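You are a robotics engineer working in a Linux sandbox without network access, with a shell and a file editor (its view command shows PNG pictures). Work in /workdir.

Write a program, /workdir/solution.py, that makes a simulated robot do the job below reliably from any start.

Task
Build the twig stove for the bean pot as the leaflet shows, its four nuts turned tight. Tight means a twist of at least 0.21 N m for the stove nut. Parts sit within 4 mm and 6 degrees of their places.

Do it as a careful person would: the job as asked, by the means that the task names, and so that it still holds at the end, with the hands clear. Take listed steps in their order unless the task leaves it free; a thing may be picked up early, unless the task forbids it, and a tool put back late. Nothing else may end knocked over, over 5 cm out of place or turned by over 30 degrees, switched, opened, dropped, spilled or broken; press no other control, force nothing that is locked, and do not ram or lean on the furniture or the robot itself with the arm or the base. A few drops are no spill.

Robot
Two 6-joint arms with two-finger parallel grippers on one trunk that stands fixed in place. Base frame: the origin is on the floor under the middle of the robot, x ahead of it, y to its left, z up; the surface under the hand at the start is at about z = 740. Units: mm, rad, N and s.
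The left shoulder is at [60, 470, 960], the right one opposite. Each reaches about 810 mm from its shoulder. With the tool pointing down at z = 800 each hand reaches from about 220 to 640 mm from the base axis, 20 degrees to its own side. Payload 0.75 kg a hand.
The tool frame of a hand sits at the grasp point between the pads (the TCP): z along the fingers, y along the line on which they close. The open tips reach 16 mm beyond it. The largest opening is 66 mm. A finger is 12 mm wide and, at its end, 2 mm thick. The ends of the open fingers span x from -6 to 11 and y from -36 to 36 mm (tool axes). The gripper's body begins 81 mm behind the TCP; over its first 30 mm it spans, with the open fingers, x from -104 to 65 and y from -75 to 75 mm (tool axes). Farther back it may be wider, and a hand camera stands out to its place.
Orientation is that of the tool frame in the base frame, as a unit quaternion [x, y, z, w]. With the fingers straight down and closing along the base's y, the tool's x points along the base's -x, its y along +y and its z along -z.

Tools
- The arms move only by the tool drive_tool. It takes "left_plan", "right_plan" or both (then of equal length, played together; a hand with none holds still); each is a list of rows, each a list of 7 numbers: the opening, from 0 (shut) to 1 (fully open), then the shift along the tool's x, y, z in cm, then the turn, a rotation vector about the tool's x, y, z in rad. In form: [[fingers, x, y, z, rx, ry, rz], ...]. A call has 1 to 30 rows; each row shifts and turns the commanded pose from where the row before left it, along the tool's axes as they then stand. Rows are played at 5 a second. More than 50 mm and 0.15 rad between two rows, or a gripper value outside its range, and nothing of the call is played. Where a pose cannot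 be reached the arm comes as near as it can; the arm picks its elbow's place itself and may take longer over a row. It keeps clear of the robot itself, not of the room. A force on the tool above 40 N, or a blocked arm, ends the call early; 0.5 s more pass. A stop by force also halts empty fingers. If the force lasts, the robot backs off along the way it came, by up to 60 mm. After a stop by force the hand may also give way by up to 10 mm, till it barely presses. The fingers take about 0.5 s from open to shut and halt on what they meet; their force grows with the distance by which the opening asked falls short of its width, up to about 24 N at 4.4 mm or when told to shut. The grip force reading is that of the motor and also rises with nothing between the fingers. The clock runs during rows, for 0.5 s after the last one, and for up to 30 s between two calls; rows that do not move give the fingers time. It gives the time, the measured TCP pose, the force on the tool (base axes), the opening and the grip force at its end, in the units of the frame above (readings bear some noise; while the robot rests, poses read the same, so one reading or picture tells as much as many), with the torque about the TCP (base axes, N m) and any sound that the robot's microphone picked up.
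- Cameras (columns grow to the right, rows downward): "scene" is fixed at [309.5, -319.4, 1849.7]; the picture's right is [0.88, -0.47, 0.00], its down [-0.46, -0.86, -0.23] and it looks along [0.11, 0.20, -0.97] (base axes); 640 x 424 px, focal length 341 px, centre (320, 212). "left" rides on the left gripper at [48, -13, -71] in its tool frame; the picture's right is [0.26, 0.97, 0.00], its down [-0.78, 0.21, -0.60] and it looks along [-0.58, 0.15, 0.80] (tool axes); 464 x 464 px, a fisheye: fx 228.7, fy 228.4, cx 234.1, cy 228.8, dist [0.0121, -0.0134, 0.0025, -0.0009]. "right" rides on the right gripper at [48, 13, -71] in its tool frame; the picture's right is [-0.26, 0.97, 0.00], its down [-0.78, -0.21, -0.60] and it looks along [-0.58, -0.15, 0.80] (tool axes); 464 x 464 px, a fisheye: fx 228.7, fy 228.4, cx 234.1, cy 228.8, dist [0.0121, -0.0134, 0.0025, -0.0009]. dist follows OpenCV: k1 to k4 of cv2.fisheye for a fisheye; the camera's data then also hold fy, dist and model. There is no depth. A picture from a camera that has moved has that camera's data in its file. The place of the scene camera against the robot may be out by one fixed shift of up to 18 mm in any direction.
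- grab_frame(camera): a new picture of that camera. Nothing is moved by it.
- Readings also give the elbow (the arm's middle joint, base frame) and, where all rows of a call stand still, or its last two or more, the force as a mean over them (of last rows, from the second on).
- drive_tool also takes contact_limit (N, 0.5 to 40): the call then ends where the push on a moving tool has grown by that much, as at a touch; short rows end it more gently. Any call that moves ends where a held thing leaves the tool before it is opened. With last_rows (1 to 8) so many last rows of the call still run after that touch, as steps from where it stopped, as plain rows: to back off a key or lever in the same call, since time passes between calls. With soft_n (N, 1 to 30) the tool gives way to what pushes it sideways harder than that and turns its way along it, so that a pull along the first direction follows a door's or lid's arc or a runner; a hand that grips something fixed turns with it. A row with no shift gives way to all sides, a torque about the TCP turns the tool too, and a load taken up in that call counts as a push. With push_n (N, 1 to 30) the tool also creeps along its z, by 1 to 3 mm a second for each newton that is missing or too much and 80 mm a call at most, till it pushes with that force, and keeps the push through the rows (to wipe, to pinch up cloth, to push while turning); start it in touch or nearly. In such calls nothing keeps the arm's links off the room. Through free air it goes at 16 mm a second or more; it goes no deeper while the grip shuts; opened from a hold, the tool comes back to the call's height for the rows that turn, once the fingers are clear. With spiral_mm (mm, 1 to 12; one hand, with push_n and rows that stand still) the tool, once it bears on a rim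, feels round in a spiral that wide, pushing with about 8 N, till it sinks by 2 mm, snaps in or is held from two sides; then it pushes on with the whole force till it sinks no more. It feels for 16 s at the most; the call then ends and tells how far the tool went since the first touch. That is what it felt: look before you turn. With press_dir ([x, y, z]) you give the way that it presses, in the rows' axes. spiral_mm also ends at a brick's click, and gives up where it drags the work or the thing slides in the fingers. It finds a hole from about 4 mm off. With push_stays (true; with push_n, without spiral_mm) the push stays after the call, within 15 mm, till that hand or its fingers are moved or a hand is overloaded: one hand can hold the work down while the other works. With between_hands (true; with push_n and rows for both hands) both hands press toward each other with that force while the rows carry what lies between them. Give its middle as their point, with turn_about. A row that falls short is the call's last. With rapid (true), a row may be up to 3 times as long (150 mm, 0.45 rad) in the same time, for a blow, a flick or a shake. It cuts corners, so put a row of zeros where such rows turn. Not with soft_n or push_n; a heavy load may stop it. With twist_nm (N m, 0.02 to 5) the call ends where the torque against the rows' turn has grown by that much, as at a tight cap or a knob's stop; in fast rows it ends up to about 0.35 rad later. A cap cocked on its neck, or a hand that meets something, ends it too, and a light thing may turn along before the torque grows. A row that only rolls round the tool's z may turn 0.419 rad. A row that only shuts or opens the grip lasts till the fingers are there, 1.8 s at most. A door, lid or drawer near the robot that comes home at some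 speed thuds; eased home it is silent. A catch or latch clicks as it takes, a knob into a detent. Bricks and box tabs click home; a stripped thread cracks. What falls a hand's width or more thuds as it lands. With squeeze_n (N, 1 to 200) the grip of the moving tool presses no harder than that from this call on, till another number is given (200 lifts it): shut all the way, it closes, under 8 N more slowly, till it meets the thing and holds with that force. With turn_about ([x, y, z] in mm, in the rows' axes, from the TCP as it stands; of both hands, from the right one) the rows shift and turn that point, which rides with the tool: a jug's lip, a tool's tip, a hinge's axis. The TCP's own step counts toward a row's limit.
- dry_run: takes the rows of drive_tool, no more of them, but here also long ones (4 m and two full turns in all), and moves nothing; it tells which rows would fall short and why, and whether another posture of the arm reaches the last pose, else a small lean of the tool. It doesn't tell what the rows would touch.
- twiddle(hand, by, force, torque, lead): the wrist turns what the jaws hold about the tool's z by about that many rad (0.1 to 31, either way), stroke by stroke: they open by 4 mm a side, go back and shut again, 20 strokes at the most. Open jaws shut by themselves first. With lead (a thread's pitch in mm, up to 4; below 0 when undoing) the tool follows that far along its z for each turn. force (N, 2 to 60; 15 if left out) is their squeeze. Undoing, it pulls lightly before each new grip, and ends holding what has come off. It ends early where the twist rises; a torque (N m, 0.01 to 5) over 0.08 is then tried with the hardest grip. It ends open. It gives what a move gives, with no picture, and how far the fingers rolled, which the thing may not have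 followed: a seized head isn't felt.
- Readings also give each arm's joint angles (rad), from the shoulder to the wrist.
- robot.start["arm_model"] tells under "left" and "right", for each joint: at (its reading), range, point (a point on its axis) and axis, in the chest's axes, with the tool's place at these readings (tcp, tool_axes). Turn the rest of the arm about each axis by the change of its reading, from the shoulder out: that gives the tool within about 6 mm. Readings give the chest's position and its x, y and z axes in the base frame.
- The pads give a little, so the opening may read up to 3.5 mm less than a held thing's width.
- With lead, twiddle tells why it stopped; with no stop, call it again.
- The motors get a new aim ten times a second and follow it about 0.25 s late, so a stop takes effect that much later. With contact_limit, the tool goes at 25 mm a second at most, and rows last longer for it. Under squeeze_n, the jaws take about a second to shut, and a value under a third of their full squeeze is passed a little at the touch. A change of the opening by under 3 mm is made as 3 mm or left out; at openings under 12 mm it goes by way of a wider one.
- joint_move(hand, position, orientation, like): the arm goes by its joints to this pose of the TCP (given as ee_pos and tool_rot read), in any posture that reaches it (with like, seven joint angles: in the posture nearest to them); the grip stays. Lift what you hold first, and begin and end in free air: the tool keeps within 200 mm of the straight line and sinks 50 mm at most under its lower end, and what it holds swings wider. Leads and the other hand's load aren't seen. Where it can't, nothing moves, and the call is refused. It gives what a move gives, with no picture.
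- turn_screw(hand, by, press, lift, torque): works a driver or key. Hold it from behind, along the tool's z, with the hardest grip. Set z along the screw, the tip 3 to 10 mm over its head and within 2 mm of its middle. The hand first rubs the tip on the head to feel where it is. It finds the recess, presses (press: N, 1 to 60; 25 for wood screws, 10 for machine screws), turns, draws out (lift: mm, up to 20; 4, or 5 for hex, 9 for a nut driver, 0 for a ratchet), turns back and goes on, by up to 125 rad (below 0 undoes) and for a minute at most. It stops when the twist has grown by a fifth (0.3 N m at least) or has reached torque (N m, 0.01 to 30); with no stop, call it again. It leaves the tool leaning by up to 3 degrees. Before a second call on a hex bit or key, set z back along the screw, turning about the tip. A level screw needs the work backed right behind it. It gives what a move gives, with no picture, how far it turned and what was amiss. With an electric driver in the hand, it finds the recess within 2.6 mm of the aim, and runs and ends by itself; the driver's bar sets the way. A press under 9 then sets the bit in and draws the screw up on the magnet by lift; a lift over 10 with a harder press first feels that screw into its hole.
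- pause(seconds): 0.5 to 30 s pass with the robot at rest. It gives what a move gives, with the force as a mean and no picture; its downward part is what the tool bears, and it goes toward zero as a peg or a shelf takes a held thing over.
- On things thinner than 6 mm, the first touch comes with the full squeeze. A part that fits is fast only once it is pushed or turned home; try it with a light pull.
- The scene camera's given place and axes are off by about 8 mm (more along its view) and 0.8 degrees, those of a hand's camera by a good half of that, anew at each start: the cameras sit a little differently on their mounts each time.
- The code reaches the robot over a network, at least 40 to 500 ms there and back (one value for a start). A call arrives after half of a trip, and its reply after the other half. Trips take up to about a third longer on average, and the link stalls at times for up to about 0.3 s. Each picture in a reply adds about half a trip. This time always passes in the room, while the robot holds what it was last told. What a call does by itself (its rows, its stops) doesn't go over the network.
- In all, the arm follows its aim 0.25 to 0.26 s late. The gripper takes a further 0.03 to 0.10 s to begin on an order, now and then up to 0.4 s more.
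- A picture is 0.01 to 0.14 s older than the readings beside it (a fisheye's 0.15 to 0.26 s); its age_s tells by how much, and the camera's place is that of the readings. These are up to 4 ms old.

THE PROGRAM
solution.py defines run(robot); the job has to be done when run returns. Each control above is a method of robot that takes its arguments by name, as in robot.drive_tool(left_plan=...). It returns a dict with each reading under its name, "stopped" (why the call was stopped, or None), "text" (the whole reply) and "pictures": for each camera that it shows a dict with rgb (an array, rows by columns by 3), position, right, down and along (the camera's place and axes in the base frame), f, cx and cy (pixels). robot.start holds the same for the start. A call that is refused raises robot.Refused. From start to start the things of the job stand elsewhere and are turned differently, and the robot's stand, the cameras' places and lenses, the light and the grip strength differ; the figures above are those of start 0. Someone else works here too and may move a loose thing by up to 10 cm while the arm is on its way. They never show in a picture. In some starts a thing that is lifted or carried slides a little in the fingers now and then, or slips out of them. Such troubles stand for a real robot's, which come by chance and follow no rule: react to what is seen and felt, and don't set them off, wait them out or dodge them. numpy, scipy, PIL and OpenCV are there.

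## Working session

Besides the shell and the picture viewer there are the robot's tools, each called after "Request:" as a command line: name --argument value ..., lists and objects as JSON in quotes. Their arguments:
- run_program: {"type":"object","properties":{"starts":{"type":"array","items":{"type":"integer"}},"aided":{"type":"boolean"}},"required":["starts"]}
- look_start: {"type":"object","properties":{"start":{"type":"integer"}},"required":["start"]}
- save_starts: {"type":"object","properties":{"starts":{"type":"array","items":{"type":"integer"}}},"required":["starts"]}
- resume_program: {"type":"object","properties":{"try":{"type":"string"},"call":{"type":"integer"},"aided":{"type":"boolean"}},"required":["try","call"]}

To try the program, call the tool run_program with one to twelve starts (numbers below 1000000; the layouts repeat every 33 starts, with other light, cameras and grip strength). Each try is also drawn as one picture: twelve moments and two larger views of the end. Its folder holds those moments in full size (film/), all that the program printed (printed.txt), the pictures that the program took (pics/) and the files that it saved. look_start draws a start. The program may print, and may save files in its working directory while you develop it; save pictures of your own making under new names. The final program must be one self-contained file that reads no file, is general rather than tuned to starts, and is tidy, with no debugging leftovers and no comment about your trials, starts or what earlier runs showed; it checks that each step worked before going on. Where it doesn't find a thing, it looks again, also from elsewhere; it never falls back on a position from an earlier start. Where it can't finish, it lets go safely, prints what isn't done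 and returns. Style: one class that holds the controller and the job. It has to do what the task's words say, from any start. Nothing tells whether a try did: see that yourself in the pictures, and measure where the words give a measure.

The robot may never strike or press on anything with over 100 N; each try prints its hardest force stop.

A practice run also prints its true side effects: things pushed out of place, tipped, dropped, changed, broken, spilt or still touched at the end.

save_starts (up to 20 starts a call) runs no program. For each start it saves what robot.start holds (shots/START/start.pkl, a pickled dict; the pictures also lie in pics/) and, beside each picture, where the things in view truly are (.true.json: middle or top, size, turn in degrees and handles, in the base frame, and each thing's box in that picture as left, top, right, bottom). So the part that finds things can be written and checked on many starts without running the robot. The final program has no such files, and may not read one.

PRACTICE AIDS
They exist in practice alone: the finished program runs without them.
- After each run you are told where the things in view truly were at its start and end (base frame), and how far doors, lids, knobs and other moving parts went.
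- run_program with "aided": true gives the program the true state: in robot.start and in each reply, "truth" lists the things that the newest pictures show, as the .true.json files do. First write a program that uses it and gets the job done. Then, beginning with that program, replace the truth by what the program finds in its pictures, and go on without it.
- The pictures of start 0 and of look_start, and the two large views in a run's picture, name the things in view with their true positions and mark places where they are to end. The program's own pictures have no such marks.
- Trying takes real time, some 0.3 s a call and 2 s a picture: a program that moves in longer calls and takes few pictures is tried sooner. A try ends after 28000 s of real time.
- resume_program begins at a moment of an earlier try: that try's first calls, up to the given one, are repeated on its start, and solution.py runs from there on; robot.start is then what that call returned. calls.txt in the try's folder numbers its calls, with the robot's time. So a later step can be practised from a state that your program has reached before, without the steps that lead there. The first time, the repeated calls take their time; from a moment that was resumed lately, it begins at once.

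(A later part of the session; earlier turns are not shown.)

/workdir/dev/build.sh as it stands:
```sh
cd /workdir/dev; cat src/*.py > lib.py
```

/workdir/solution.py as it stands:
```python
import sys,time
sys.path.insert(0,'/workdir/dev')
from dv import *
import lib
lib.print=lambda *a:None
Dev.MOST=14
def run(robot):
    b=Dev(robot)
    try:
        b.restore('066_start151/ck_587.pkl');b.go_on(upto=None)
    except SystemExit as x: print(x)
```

```bash
cd /workdir/dev; ls; wc src/*.py; cat mk.sh; ls /workdir/runs | tail -15
```

```text
__pycache__
an.py
arms10_11.pkl
arms10_2.pkl
arms10_29.pkl
b0.py
b1.pkl
b1.py
build.sh
c1.py
common.py
dv.py
ed.py
ex.py
f1.py
f2.py
geo.py
k1.py
l.sh
lg.py
lib.py
m1.py
m2.py
m3.py
mk.sh
mv.py
old
pk.py
q1.py
q10.py
q11.py
q12.py
q13.py
q14.py
q15.py
q16.py
q17.py
q18.py
q19.py
q2.py
q20.py
q21.py
q22.py
q23.py
q24.py
q25.py
q26.py
q27.py
q28.py
q29.py
q3.py
q30.py
q31.py
q32.py
q33.py
q34.py
q35.py
q36.py
q37.py
q38.py
q39.py
q4.py
q40.py
q41.py
q5.py
q50.py
q51.py
q52.py
q53.py
q54.py
q55.py
q56.py
q57.py
q58.py
q59.py
q6.py
q7.py
q8.py
q9.py
res.sh
s1.py
s2.py
sb.sh
sm.py
src
st.py
stub_drop.py
stub_full.py
stub_part.py
t0.py
t1.py
tr.py
v.py
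z.py
zz.py
   124    456   3530 src/a_head.py
   207   1265  10268 src/b_shape.py
   204   1963  12150 src/c_parts.py
   332   2189  18550 src/d_vision.py
   188   1301  11490 src/d_wsearch.py
   234   1698  13359 src/e_arm.py
    59    357   3262 src/f_calib.py
   265   1559  13927 src/g_robot.py
   113    766   6739 src/h_find.py
   167   1265   9968 src/h_plan.py
   341   2361  19858 src/i_handle.py
   204   1202  11120 src/j_job.py
  2438  16382 134221 total
cd /workdir/dev; cat src/*.py | grep -v '#DEV$' | cat -s > /tmp/sol.py
python - <<'P'
import re
s=open('/tmp/sol.py').read()
s=re.sub(r'\n+(?=(class |def |# -----))',r'\n\n\n',s)
s=re.sub(r'(\n# -----[^\n]*)\n+',r'\1\n\n',s)
s=re.sub(r'(\n    [^\n]*)\n\n(?=[A-Z])',lambda m:m.group(1)+('\n\n\n' if not m.group(1).rstrip().endswith(('SIDES]',)) or 'return' in m.group(1) else '\n\n'),s)
s=re.sub(r'\n+(    # ---- )',r'\n\n\1',s)
open('/workdir/solution.py','w').write(s)
P
python -m py_compile /workdir/solution.py && wc /workdir/solution.py && awk 'length>120' /workdir/solution.py | wc -l; grep -n "self.note\|self.say\|self.mark(\|checkpoint\|show(" /workdir/solution.py
063_start129
063_start74
064_start115
065_start124
066_start132
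066_start137
066_start149
066_start151
066_start152
066_start155
066_start158
066_start161
066_start163
066_start164
067_start151
```

```bash
cd /workdir/dev; sh build.sh; sh mk.sh; sed -n 1,560p /workdir/solution.py
```

```text
  2393  16052 130169 /workdir/solution.py
17
"""Builds the twig stove with two arms, guided by the hand cameras.

Lengths are in mm and angles in rad. A pose is a 4 x 4 matrix that takes points of a frame into
its parent's; a small change of pose is six numbers, a shift and a rotation vector.
"""
import itertools
from functools import cached_property

import cv2
import numpy as np
from scipy.linalg import block_diag
from scipy.optimize import linear_sum_assignment
from scipy.spatial.transform import Rotation

cv2.setNumThreads(1)

DEG = np.pi / 180
X, Y, Z = np.eye(3)
DOWN = np.diag([-1.0, 1, -1])


# ------------------------------------------------------------------------------------- poses

def pose(place=(0, 0, 0), turn=None):
    result = np.eye(4)
    result[:3, 3] = place
    if turn is not None:
        result[:3, :3] = turn
    return result


def poses(places, turns):
    result = np.tile(np.eye(4), (len(places), 1, 1))
    result[:, :3, 3], result[:, :3, :3] = places, turns
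    return result


def rotation(vector):
    return cv2.Rodrigues(np.asarray(vector, float))[0]


def rotation_vector(matrix):
    return Rotation.from_matrix(matrix[:3, :3]).as_rotvec()


def turned(vector):
    return pose(turn=rotation(vector))


def inverse(frame):
    return pose(-frame[:3, :3].T @ frame[:3, 3], frame[:3, :3].T)


def carry(frame, points):
    return np.asarray(points) @ frame[:3, :3].T + frame[:3, 3]


def carry_all(frames, points):
    return points @ frames[:, :3, :3].transpose(0, 2, 1) + frames[:, None, :3, 3]


def from_change(change):
    return pose(change[:3], rotation(change[3:]))


def to_change(frame):
    return np.r_[frame[:3, 3], rotation_vector(frame)]


def far_apart(first, second):
    return norm(to_change(inverse(first) @ second) / [14, 14, 14, 0.3, 0.3, 0.3]) > 1


def raised(frame, height, up=Z):
    return pose(height * up) @ frame


def backed(tool, distance):
    """The tool's pose, drawn back upward along its pads."""
    return raised(tool, distance, unit(Z - tool[2, 1] * tool[:3, 1]))


def upright(frame, height):
    """The frame set level at this height."""
    return pose((*frame[:2, 3], height), rotation(Z * np.arctan2(frame[1, 0], frame[0, 0])))


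def spins(count):
    """So many evenly spread turns about the z axis."""
    return np.array([turned(Z * 2 * np.pi * index / count) for index in range(count)])


def grid(x0, x1, y0, y1, step):
    return np.array([(x, y, 0) for x in np.arange(x0, x1 + 1, step) for y in np.arange(y0, y1 + 1, step)], float)


def between(start, end, shares):
    """Poses on the straight way from one pose to another."""
    twist = rotation_vector(end @ inverse(start))
    return np.array([pose(start[:3, 3] + share * (end - start)[:3, 3], rotation(share * twist) @ start[:3, :3])
                     for share in shares])


def norm(vectors):
    return np.linalg.norm(vectors, axis=-1)


def unit(vectors):
    return vectors / (norm(vectors)[..., None] + 1e-12)


def adjoint(frame):
    """Takes a small change of pose from a frame into its parent."""
    result = np.kron(np.eye(2), frame[:3, :3])
    result[:3, 3:] = np.cross(frame[:3, 3], frame[:3, :3].T).T
    return result


def doubt(shift, turn, about=None):
    """Covariance of a pose; shift (mm) and turn (degrees) are deviations in the frame `about`."""
    spread = np.diag(np.r_[np.ones(3) * shift, np.ones(3) * turn * DEG] ** 2)
    return spread if about is None else adjoint(about) @ spread @ adjoint(about).T


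# ------------------------------------------------------------------------------------ shapes

class Shape:
    """A solid of boxes (x0, x1, y0, y1, z0, z1) and rods (x, y, radius, z0, z1), less bores.

    Bores are given like rods. Rings (centre, axis, radius) are further outlines on its faces.
    Between the two heights `rounded` it shows no edges; if `chamfered`, only its silhouette counts close by.
    """

    def __init__(self, boxes=(), rods=(), bores=(), rings=(), rounded=(0, 0), chamfered=False, step=2.5):
        boxes = np.sort(np.array(boxes, float).reshape(-1, 3, 2))
        self.low, self.high = boxes[..., 0], boxes[..., 1]
        self.rods = np.array(rods, float).reshape(-1, 5)
        self.bores = np.array(bores, float).reshape(-1, 5)
        self.rings, self.rounded, self.chamfered, self.step = rings, rounded, chamfered, step
        corners = [self.low, self.high]
        for x, y, radius, z0, z1 in self.rods:
            corners.append([[x - radius, y - radius, z0], [x + radius, y + radius, z1]])
        corners = np.vstack(corners)
        self.bounds = np.array([corners.min(0), corners.max(0)])
        self.middle = self.bounds.mean(0)
        self.radius = norm(self.bounds[1] - self.middle)

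    @staticmethod
    def _rod_distance(points, rods):
        across = np.hypot(points[:, None, 0] - rods[:, 0], points[:, None, 1] - rods[:, 1]) - rods[:, 2]
        along = np.maximum(rods[:, 3] - points[:, None, 2], points[:, None, 2] - rods[:, 4])
        outside = np.hypot(np.maximum(across, 0), np.maximum(along, 0))
        return (outside + np.minimum(np.maximum(across, along), 0)).min(1, initial=1e6)

    def distance(self, points):
        """Distance of each point from the surface, below zero inside."""
        beyond = np.maximum(self.low - points[:, None], points[:, None] - self.high)
        boxes = norm(np.maximum(beyond, 0)) + np.minimum(beyond.max(2), 0)
        solid = np.minimum(boxes.min(1, initial=1e6), self._rod_distance(points, self.rods))
        return np.maximum(solid, -self._rod_distance(points, self.bores))

    def _line(self, start, end):
        count = max(4, round(norm(end - start) / self.step))
        share = (np.arange(count)[:, None] + 0.5) / count
        return start + share * (end - start), np.tile((end - start) / count, (count, 1))

    def _circle(self, centre, axis, radius):
        count = max(12, round(2 * np.pi * radius / self.step))
        angle = np.arange(count)[:, None] * 2 * np.pi / count
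        first = np.roll(axis, 1)
        outward = np.cos(angle) * first + np.sin(angle) * np.cross(axis, first)
        return centre + radius * outward, np.cross(axis, outward) * 2 * np.pi * radius / count, outward

    @cached_property
    def creases(self):
        """Points on the solid's edges, each with the short piece of edge that it stands for."""
        pieces = []
        for low, high in zip(self.low, self.high):
            for axis, first, second in itertools.product(range(3), (0, 1), (0, 1)):
                start = np.where(np.roll([0, first, second], axis), high, low)
                end = np.where(np.roll([1, first, second], axis), high, low)
                points, runs = self._line(start, end)
                pieces.append((points, runs, np.tile(np.roll(Y, axis), (len(points), 1))))
        for x, y, radius, *heights in np.vstack([self.rods, self.bores]):
            pieces += [self._circle(np.array([x, y, z]), Z, radius) for z in heights]
        points, runs, first = (np.vstack(column) for column in zip(*pieces))
        second = np.cross(unit(runs), first)
        filled = sum(self.distance(points + a * first + b * second) < 0
                     for a, b in itertools.product((-0.2, 0.2), repeat=2))
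        return points[filled % 2 == 1], runs[filled % 2 == 1]

    def outline(self, eye):
        """The edges, the rings that face this point, and the flanks of the rods as seen from it."""
        pieces = [self.creases] + [self._circle(centre, axis, radius)[:2] for centre, axis, radius in self.rings
                                   if abs(unit(eye - centre) @ axis) > 0.35]
        for x, y, radius, z0, z1 in self.rods:
            away = np.hypot(eye[0] - x, eye[1] - y)
            if away > 1.2 * radius:
                for side in (-1, 1):
                    angle = np.arctan2(eye[1] - y, eye[0] - x) + side * np.arccos(radius / away)
                    foot = np.array([x + radius * np.cos(angle), y + radius * np.sin(angle), 0])
                    pieces.append(self._line(foot + z0 * Z, foot + z1 * Z))
        points, runs = (np.vstack(column) for column in zip(*pieces))
        sharp = (points[:, 2] <= self.rounded[0]) | (points[:, 2] >= self.rounded[1])
        if self.chamfered and norm(eye) < 165:
            sharp &= self.distance(points + unit(points - eye)) > -0.01
        return points[sharp], runs[sharp]

    @cached_property
    def balls(self):
        """Balls (x, y, z, radius) of no size along the edges, which stand for the solid on a move."""
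        points = self.creases[0]
        points = points[np.unique(np.round(points / 7), axis=0, return_index=True)[1]]
        return np.c_[points, np.zeros(len(points))]

    @staticmethod
    def _through_circles(points, ways, rods):
        dx, dy = points[:, :1] - rods[:, 0], points[:, 1:2] - rods[:, 1]
        square = ways[:, :1] ** 2 + ways[:, 1:2] ** 2
        nearest = -(dx * ways[:, :1] + dy * ways[:, 1:2]) / square
        half = np.sqrt(np.maximum(nearest ** 2 - (dx * dx + dy * dy - rods[:, 2] ** 2) / square, 0))
        return nearest - half, nearest + half

    @staticmethod
    def _through_slabs(points, ways, low, high):
        enter, leave = 0.0, np.inf
        for axis in range(points.shape[1]):
            first = (low[:, axis] - points[:, axis, None]) / ways[:, axis, None]
            second = (high[:, axis] - points[:, axis, None]) / ways[:, axis, None]
            enter = np.maximum(enter, np.minimum(first, second))
            leave = np.minimum(leave, np.maximum(first, second))
        return enter, leave

    def hides(self, points, eye, margin=-0.05):
        """Which points the solid, grown by the margin, hides from the eye."""
        ways = unit(eye - points) + 1e-9
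        enter, leave = self._through_slabs(points, ways, self.bounds[:1] - margin, self.bounds[1:] + margin)
        hidden = (enter < leave)[:, 0]
        if not hidden.any():
            return hidden
        points, ways = points[hidden], ways[hidden]
        rods = self.rods + margin * np.array([0, 0, 1, -1, 1])
        box_in, box_out = self._through_slabs(points, ways, self.low - margin, self.high + margin)
        end_in, end_out = self._through_slabs(points[:, 2:], ways[:, 2:], rods[:, 3:4], rods[:, 4:])
        rod_in, rod_out = self._through_circles(points, ways, rods)
        enter = np.hstack([box_in, np.maximum(end_in, rod_in)])
        leave = np.hstack([box_out, np.minimum(end_out, rod_out)])
        struck = (enter < leave) & (enter < norm(eye - points)[:, None])
        for bore in self.bores - margin * np.array([0, 0, 1, 0, 0]):
            bore_in, bore_out = self._through_circles(points, ways, bore[None])
            struck &= (enter < bore_in) | (leave > bore_out)
        hidden[hidden] = struck.any(1)
        return hidden


class Thing:
    """A shape at a pose. A part of the stove also has a kind."""

    def __init__(self, shape, frame, kind=None):
        self.shape, self.pose, self.kind, self.fitted = shape, frame, kind, False

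    @property
    def middle(self):
        return carry(self.pose, self.shape.middle)


class Place:
    """Where a part can be put: a pose on the base, the top or the board.

    entry: the height over it at which the part begins to be guided
    fall: the height over it at which the part is let go
    onward: the effort of getting the part from here to its seat
    """

    def __init__(self, host, frame, entry=0.0, fall=0.0, onward=np.inf):
        self.host, self.frame, self.entry, self.fall, self.onward = host, frame, entry, fall, onward

    @property
    def pose(self):
        return self.host.pose @ self.frame

    @property
    def up(self):
        return self.host.pose[:3, 2]

    def over(self, frames, height):
        return raised(frames, height, self.up)

    def bears_out(self, match):
        """Whether a match begun here shows a part that is here; one that has gone deep in can't be far off."""
        return match.share > 0.48 and match.surprise < 20 + self.entry / 2

    def guides(self, part):
        """Whether the part is so far in that it would slide home."""
        offset = carry(inverse(self.pose), part.pose[:3, 3])
        return norm(offset[:2]) < 7 and offset[2] < self.entry / 2

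    def has(self, part):
        """Whether the part sits here; a nut may still be up on its stud."""
        seen = inverse(self.pose) @ part.pose
        askew = min(norm(rotation_vector(seen @ fold)) for fold in part.kind.folds)
        return (norm(seen[:2, 3]) < 3.5 and -3.5 < seen[2, 3] < max(3.5, 1.2 * self.fall)
                and askew < (12 if part.kind.round else 4) * DEG)


def screened(points, eye, things):
    """Which of the points the things hide from the eye."""
    hidden = np.zeros(len(points), bool)
    for thing in things:
        back = inverse(thing.pose)
        hidden |= thing.shape.hides(carry(back, points), carry(back, eye), 0.7)
    return hidden


def clearance(frames, balls, things, most=30.0):
    """For each frame, the least gap between the things and the balls that ride in that frame."""
    centres = carry_all(frames, balls[:, :3])
    radii = np.broadcast_to(balls[:, 3], centres.shape[:2])
    gaps = np.full(radii.shape, most)
    for thing in things:
        near = norm(centres - thing.middle) < thing.shape.radius + radii + gaps
        local = carry(inverse(thing.pose), centres[near])
        close = norm(local - np.clip(local, *thing.shape.bounds)) <= np.maximum(radii[near] + gaps[near], 0)
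        near[near] = close
        gaps[near] = np.minimum(gaps[near], thing.shape.distance(local[close]) - radii[near])
    return gaps.min(1)


def gap_at(point, things):
    return min(thing.shape.distance(carry(inverse(thing.pose), [point]))[0] for thing in things)


# ------------------------------------------------------------------------------------- parts

def mirrored(boxes):
    """The boxes and their mirror images to the left and right."""
    return [(x0, x1, side * y0, side * y1, z0, z1) for x0, x1, y0, y1, z0, z1 in boxes for side in SIDES]


def all_round(boxes):
    """The boxes and their copies on the other three sides of a square."""
    result = list(boxes)
    for _ in range(3):
        boxes = [(-y0, -y1, x0, x1, z0, z1) for x0, x1, y0, y1, z0, z1 in boxes]
        result += boxes
    return result


SIDES = (-1, 1)
TABLE, BOARD_TOP = 740.0, 752.0
STUDS = [(75 * x, 75 * y) for x in SIDES for y in SIDES]
BAR_PITCH = 13.33
FEET = [(x, 75 * side, 0) for x in (-122, 75) for side in SIDES]
REST_HOLES = [(61, 0), (0, 61), (-61, 0), (0, -61)]
VENT_PITCH, VENT_HEIGHT = 14.5, 89
VENTS = [((VENT_PITCH * index, 1.6 * side, VENT_HEIGHT), Y, 2.7) for index in range(-3, 4) for side in SIDES]

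BRICK_RACKS, WALL_RACKS = (-130, -178, -226), (-273, -313, -353, -393)
STRIP_HOLES = (-135, -185, -235, -285, -339, -381)

SLAB_AND_STRIP = [(-160, 160, -425, 425, -12, 0), (-100, -70, -401, -115, 0, 16)]
BOARD = Shape(
    SLAB_AND_STRIP
    + [(30, 120, y + 2.3 * side, y + 8.1 * side, 0, 19) for y in WALL_RACKS for side in SIDES]
    + [(50, 110, y + 10.8 * side, y + 16.2 * side, 0, 11) for y in BRICK_RACKS for side in SIDES],
    bores=[(-85, y, 4.5, 0.3, 16) for y in STRIP_HOLES])
BASE = Shape(
    [(-134.3, 87, -87.2, 87.2, 10.5, 20.1), (69.5, 72, -47, 47, 20, 30.2)]
    + mirrored([(-47, 47, 69.5, 72, 20, 30.2), (46, 72, 44.4, 47, 20, 30.2),
                (44.4, 47, 46, 72, 20, 30.2), (-47, -44.4, 46, 72, 20, 30.2)])
    + all_round([(46, 48.5, -48.5, 48.5, 20, 30.2), (68.2, 82, 68.2, 82, 20, 120)]
                + mirrored([(60.5, 75, 69.5, 72.6, 20, 119), (60.5, 75, 77.5, 80.5, 20, 119)])),
    [(x, y, 3, 120, 139) for x, y in STUDS] + [(-113.2, 21 * side, 9, 20, 33.8) for side in SIDES],
    [(-113.2, 21 * side, 4.5, 20.1, 33.8) for side in SIDES])
PAN = Shape([(-44, 44, -44, 44, 0, 2)] + all_round([(42, 44, -44, 44, 0, 22)]))
GRATE = Shape([(-44, 44, BAR_PITCH * index - 4, BAR_PITCH * index + 4, 8, 13.2) for index in range(-3, 4)]
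              + [(33 * side, 44 * side, -44, 44, 8, 13.2) for side in SIDES] + [(-17.7, 17.7, -3.6, 3.6, 13, 29)]
              + all_round([(33, 40, 33, 40, 0, 8)]))
BRICK = Shape([(-43, 43, -9, 9, 0, 86)])
WALL = Shape([(-67, 67, -1.6, 1.6, 0, 99)], rings=VENTS)
FRONT = Shape([(-67, 67, -1.6, 1.6, 0, 31), (-67, 67, -1.6, 1.6, 79.3, 99)]
              + [(34 * side, 67 * side, -1.6, 1.6, 0, 99) for side in SIDES], rings=VENTS)
TOP = Shape([(-87, 87, -87, 87, 0, 3)], [(0, 0, 42.1, 3, 19)],
            [(0, 0, 39, 0, 19)] + [(x, y, 4.5, 0, 3) for x, y in STUDS] + [(x, y, 4.8, 0, 3) for x, y in REST_HOLES])
NUT = Shape(rods=[(0, 0, 8, 0, 3.8), (0, 0, 13.8, 3.8, 15)], bores=[(0, 0, 3.7, 0, 15)], step=0.8)
REST = Shape(rods=[(0, 0, 3.6, 0, 13), (0, 0, 9.5, 13, 41), (0, 0, 7.2, 41, 45)], rounded=(40.9, 44.9), step=0.8)
BAR = Shape([(-28.9, 28.9, -6, 6, 23.7, 36)],
            [(21 * side, 0, *leg) for side in SIDES for leg in ((2.9, 0.3, 4), (3.4, 4, 23.7))],
            rounded=(3.9, 4.1), chamfered=True, step=1)
BAR_CORE = np.vstack([grid(-21, 21, -3.5, 3.5, 3.5) + height * Z for height in (26.5, 33.5)])
STOVE = Shape([(-135, 87, -87, 87, 0, 20), (-122, -104, -30, 30, 0, 34), (-89, 89, -89, 89, 0, 155)])
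RACKED_BOXES = ([(37, 123, y - 9, y + 9, 0, 86) for y in BRICK_RACKS]
                + [(8, 142, y - 1.5, y + 1.5, 0, 99) for y in WALL_RACKS])
RACKED = Shape(RACKED_BOXES)
LAID_BOARD = Shape(SLAB_AND_STRIP + RACKED_BOXES + [(-27, 147, 241, 415, 10, 13)])
LEAFLET = Shape([(180 + 45 * step, 650, -40, 540, -12, 35 + 42 * step) for step in range(5)])
WALL_AND_SILL = Shape([(-300, 1000, -700, -615, 0, 1800), (-300, 1000, -700, -545, 1140, 1240)])
TABLE_TOP = Shape([(180, 1000, -900, 900, TABLE - 40, TABLE)])
STAND = Shape([(-200, 181, -650, 650, 775, 836)], [(60, 470 * side, 70, 836, 1000) for side in SIDES])
GRIPPER = Shape([(-25, 25, -78, 78, -100, -72), (25, 68, -30, 30, -95, -64), (-112, 0, -27, 27, -135, -94),
                 (-30, 30, -30, 30, -235, -100)])
PINCH = np.array([4.0, 0, 11])


def at(x, y, z, heading=0):
    return pose((x, y, z), rotation(Z * heading * DEG))


def leaning(tilt):
    """The pose of the tool that pinches the origin from above, leaning by so many degrees about its y axis."""
    return pose(turn=rotation(Y * tilt * DEG) @ DOWN) @ pose(-PINCH)


def grips(pinches, tilts):
    """The tool's poses on a part, each with the width there and an effort.

    pinches: frames along whose y axis the fingers close, each with the width and an effort
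    tilts: by how many degrees the hand may lean either way about that axis
    """
    return [(pinch @ leaning(tilt), width, strain) for pinch, width, strain in pinches
            for tilt in sorted({side * tilt for tilt in tilts for side in SIDES})]


def quarters(shape):
    """A slab's four frames in which one or another of its edges is the top, and the opposite one is at the origin."""
    length, _, height = np.ptp(shape.bounds, axis=0)
    return [pose(shape.middle, rotation(Y * index * np.pi / 2)) @ pose(-Z * size / 2)
            for index, size in enumerate((height, length, height, length))]


class Skew:
    """A pinch at an angle to a slab's faces, and then less deep, on the edge that is the top in the given quarter."""

    DEPTH, LESS = 13, 10

    def __init__(self, shape, quarter, angle):
        self.quarter, self.angle = quarter, angle
        self.corner = 2 * carry(inverse(quarter), shape.middle) + Y * np.sign(angle) * shape.bounds[1, 1]

    def extra(self, share=0.0):
        """How much thicker the slab seems to the fingers, once it is raised by this share of the angle."""
        angle = (1 - share) * abs(self.angle)
        return self.DEPTH * np.tan(angle) + 2 * abs(self.corner[1]) * (1 / np.cos(angle) - 1)

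    def rise(self, share):
        """The slab's turn about its foot, by this share of the angle."""
        return self.quarter @ turned(X * share * self.angle) @ inverse(self.quarter)

    def seeming(self, share=0.0):
        """How the slab then seems to lie to the fingers."""
        shift = self.LESS * bool(self.angle) * Z - np.sign(self.angle) * self.extra(share) / 2 * Y - self.corner
        turn = pose(self.corner, rotation(X * (1 - share) * self.angle))
        return self.rise(share) @ self.quarter @ turn @ pose(shift) @ inverse(self.quarter)


class Kind:
    """What all parts of one sort have in common.

    folds: in how many turns about its z axis the part is the same; None if it is round
    seats: its places on the base; those of the nuts and the rests are on the top
    racks: the places on the board that are made for it
    leans: the turns (degrees) by which it may be tipped when it lies about
    poises: the leans (degrees) in which it may be laid down on the way
    holds: the grips by which it can be taken
    gape: the room to leave at each finger
    entry, fall: those of its seats
    weight: in N, where it is enough to make the arm sag
    """

    def __init__(self, name, shape, folds, seats, racks, leans, poises, holds, gape, entry, fall=0, weight=0):
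        self.name, self.shape, self.seats, self.racks = name, shape, seats, racks
        self.gape, self.entry, self.fall, self.weight = gape, entry, fall, weight
        self.round, self.small = folds is None, shape.radius < 50
        self.folds = spins(folds or 20)
        self.stances = [stance for lean in [0 * X, *leans] for stance in self._stances(lean, 24 if self.small else 48)]
        self.poises = [stance for lean in poises for stance in self._stances(lean * X, 8 if self.small else 12)]
        self.grips, self.widths, self.strains = map(np.array, zip(*holds))

    def squared(self, frame):
        """The same pose; a round part's is turned about its axis so that its y axis is level."""
        return frame @ turned(Z * np.arctan2(frame[2, 1], frame[2, 0])) if self.round else frame

    def flat(self, frame):
        """The pose, tipped about the part's middle so that it stands or lies flat."""
        up = frame[2, :3]
        axes = np.array([Z, unit(up * [1, 1, 0])]) if self.round else np.eye(3)
        nearest = max([*axes, *-axes], key=lambda axis: axis @ up)
        return frame @ pose(self.shape.middle) @ turned(np.cross(nearest, up)) @ pose(-self.shape.middle)

    def _stances(self, lean, headings):
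        """The part, tipped like this, with its middle over the origin and its foot on the ground, in all headings."""
        frame = turned(lean * DEG) @ pose(-self.shape.middle)
        frames = spins(headings) @ raised(frame, -carry(frame, self.shape.creases[0])[:, 2].min())
        return frames if norm(lean) % 180 else frames[:max(len(frames) // len(self.folds), 1)]


ALL_TILTS = range(0, 151, 10)
LEANS = [lean * X for lean in range(18, 181, 18)]
EDGE_GRIPS = grips([(at(x, 0, 82), 2.6, abs(x) / 75) for x in range(-30, 31, 15)]
                   + [(quarter @ at(x, 0, z), 2.6, 4 + abs(x) / 40) for x in range(-24, 25, 8)
                      for quarter, z in zip(quarters(WALL)[1:], (117, 82, 117))], range(0, 55, 6))
PANS = Kind("ash pan", PAN, 4, [at(0, 0, 20)], [at(95, 165, 0)], [], [0],
            grips([(at(x, 43, 17, heading), 2, abs(x) / 60) for x in range(-24, 25, 12) for heading in (0, 180)],
                  range(0, 49, 6)), gape=10, entry=10.2, fall=1)
GRATES = Kind("fire grate", GRATE, 2, [at(0, 0, 34)], [at(-30, 165, 0)], [12 * X, 12 * Y], [0],
              grips([(at(x, 0, 24), 7.2, abs(x) / 45) for x in (-9, 0, 9)] + [(at(0, 0, 24, 90), 35.4, 0.4)],
                    range(0, 49, 4)), gape=11, entry=8)
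BRICKS = Kind("fire brick", BRICK, 2, [at(59, 0, 20, 90), at(0, 59, 20), at(0, -59, 20)],
              [at(80, y, 0) for y in BRICK_RACKS], LEANS[:5], [0],
              grips([(at(x, 0, 69), 18, abs(x) / 67) for x in (-26, -14, 0, 14, 26)], range(0, 55, 6)),
              gape=7, entry=10.2)
WALLS = Kind("stove wall", WALL, 2, [at(75, 0, 20, 90), at(0, 75, 20), at(0, -75, 20)],
             [at(75, y, 0) for y in WALL_RACKS[1:]], LEANS, [], EDGE_GRIPS, gape=8, entry=99, fall=13)
FRONTS = Kind("stove front", FRONT, 2, [at(-75, 0, 20, 90)],
              [at(75, WALL_RACKS[0], 0)], LEANS, [], EDGE_GRIPS, gape=8, entry=99, fall=7)
TOPS = Kind("stove top", TOP, 4, [at(0, 0, 120)], [at(60, 328, 10)], [], [0],
            grips([(at(0, 0, 0, around) @ at(0, 40.5, 11.5, heading), 3.3, 0)
                   for around in (0, 30, 60) for heading in (0, 180)], range(0, 41, 8)), gape=9, entry=19, weight=7)
NUTS = Kind("stove nut", NUT, None, [at(x, y, 3) for x, y in STUDS], [], [22 * X, 45 * X, 68 * X, 90 * X, 180 * X],
            [0, 90], grips([(at(0, 0, 11), 27, 0)], ALL_TILTS), gape=9, entry=16, fall=8)
RESTS = Kind("pot rest", REST, None, [at(x, y, -10) for x, y in REST_HOLES],
             [at(-85, y, 3) for y in STRIP_HOLES[:4]], [70 * X, 90 * X, 180 * X], [90],
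             grips([(at(0, 0, 33), 19, 0)], ALL_TILTS), gape=10, entry=13, fall=1)
BARS = Kind("twig bar", BAR, 2, [at(-113.2, 0, 20, 90)], [at(-85, np.mean(STRIP_HOLES[4:]), 0, 90)],
            [17 * Y, 65 * X, 90 * X, 115 * X, 180 * X], [90],
            grips([(at(0, 0, 31), 11.8, 0), (at(0, 0, 31, 90), 57.4, 0.2)]
                  + [(at(0, 0, 30) @ turned(side * 90 * DEG * X), 12.2, 0) for side in SIDES], ALL_TILTS)
            + grips([(at(21, 0, 9, heading) @ pose(turn=DOWN), 6.8, 4) for heading in range(0, 360, 30)],
                    range(0, 81, 10)), gape=10, entry=13.8, fall=1)
BASE_HOLDS = [(at(-113.2, 21 * side, 28), 18, 18) for side in SIDES] + [(at(70.7, 10 * side, 27, 90), 2, 2.5) for side in SIDES]
BASE_GRIPS = [(np.array([pinch @ fold @ leaning(tilt) for fold in spins(folds) for tilt in range(-30, 31, 6)]), width)
              for pinch, folds, width in BASE_HOLDS]
SHEETS, SLABS = [WALLS, FRONTS], [BRICKS, WALLS, FRONTS]
PAINTS = {WALLS: [(-7, 7, 0), (-8, 24, -16)], FRONTS: [(2.4, -2.4, 0)]}
STEPS = [PANS, GRATES, BRICKS, WALLS, FRONTS, TOPS, NUTS, RESTS, BARS]


# ---------------------------------------------------------------------------------- pictures

class Picture:
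    """A camera's picture and its edges; `frame` is the pose of the camera."""

    DIRECTIONS = 8
    CONTRAST = 0.025
    PINHOLE = (1 / 3, 2 / 15, 17 / 315, 62 / 2835)

    def __init__(self, data):
        rgb = np.asarray(data["rgb"], np.float32)
        axes = np.array([data["right"], data["down"], data["along"]]).T
        self.frame = pose(data["position"], Rotation.from_matrix(axes).as_matrix())
        self.focal = np.array([data["f"], data.get("fy", data["f"])], np.float32)
        self.centre = np.array([data["cx"], data["cy"]], np.float32)
        self.bend = np.float32([*data.get("dist", self.PINHOLE)[::-1], 1])
        rows, columns = np.indices(rgb.shape[:2])
        self.clear = np.hypot(columns - self.centre[0], rows - self.centre[1]) < 1.065 * self.focal[0]
        self.clear[[0, 1, -2, -1]] = self.clear[:, [0, 1, -2, -1]] = False
        self.shade = cv2.GaussianBlur(np.log(rgb + 60), (0, 0), 0.6)
        self.arm = self.joints = None

    @property
```

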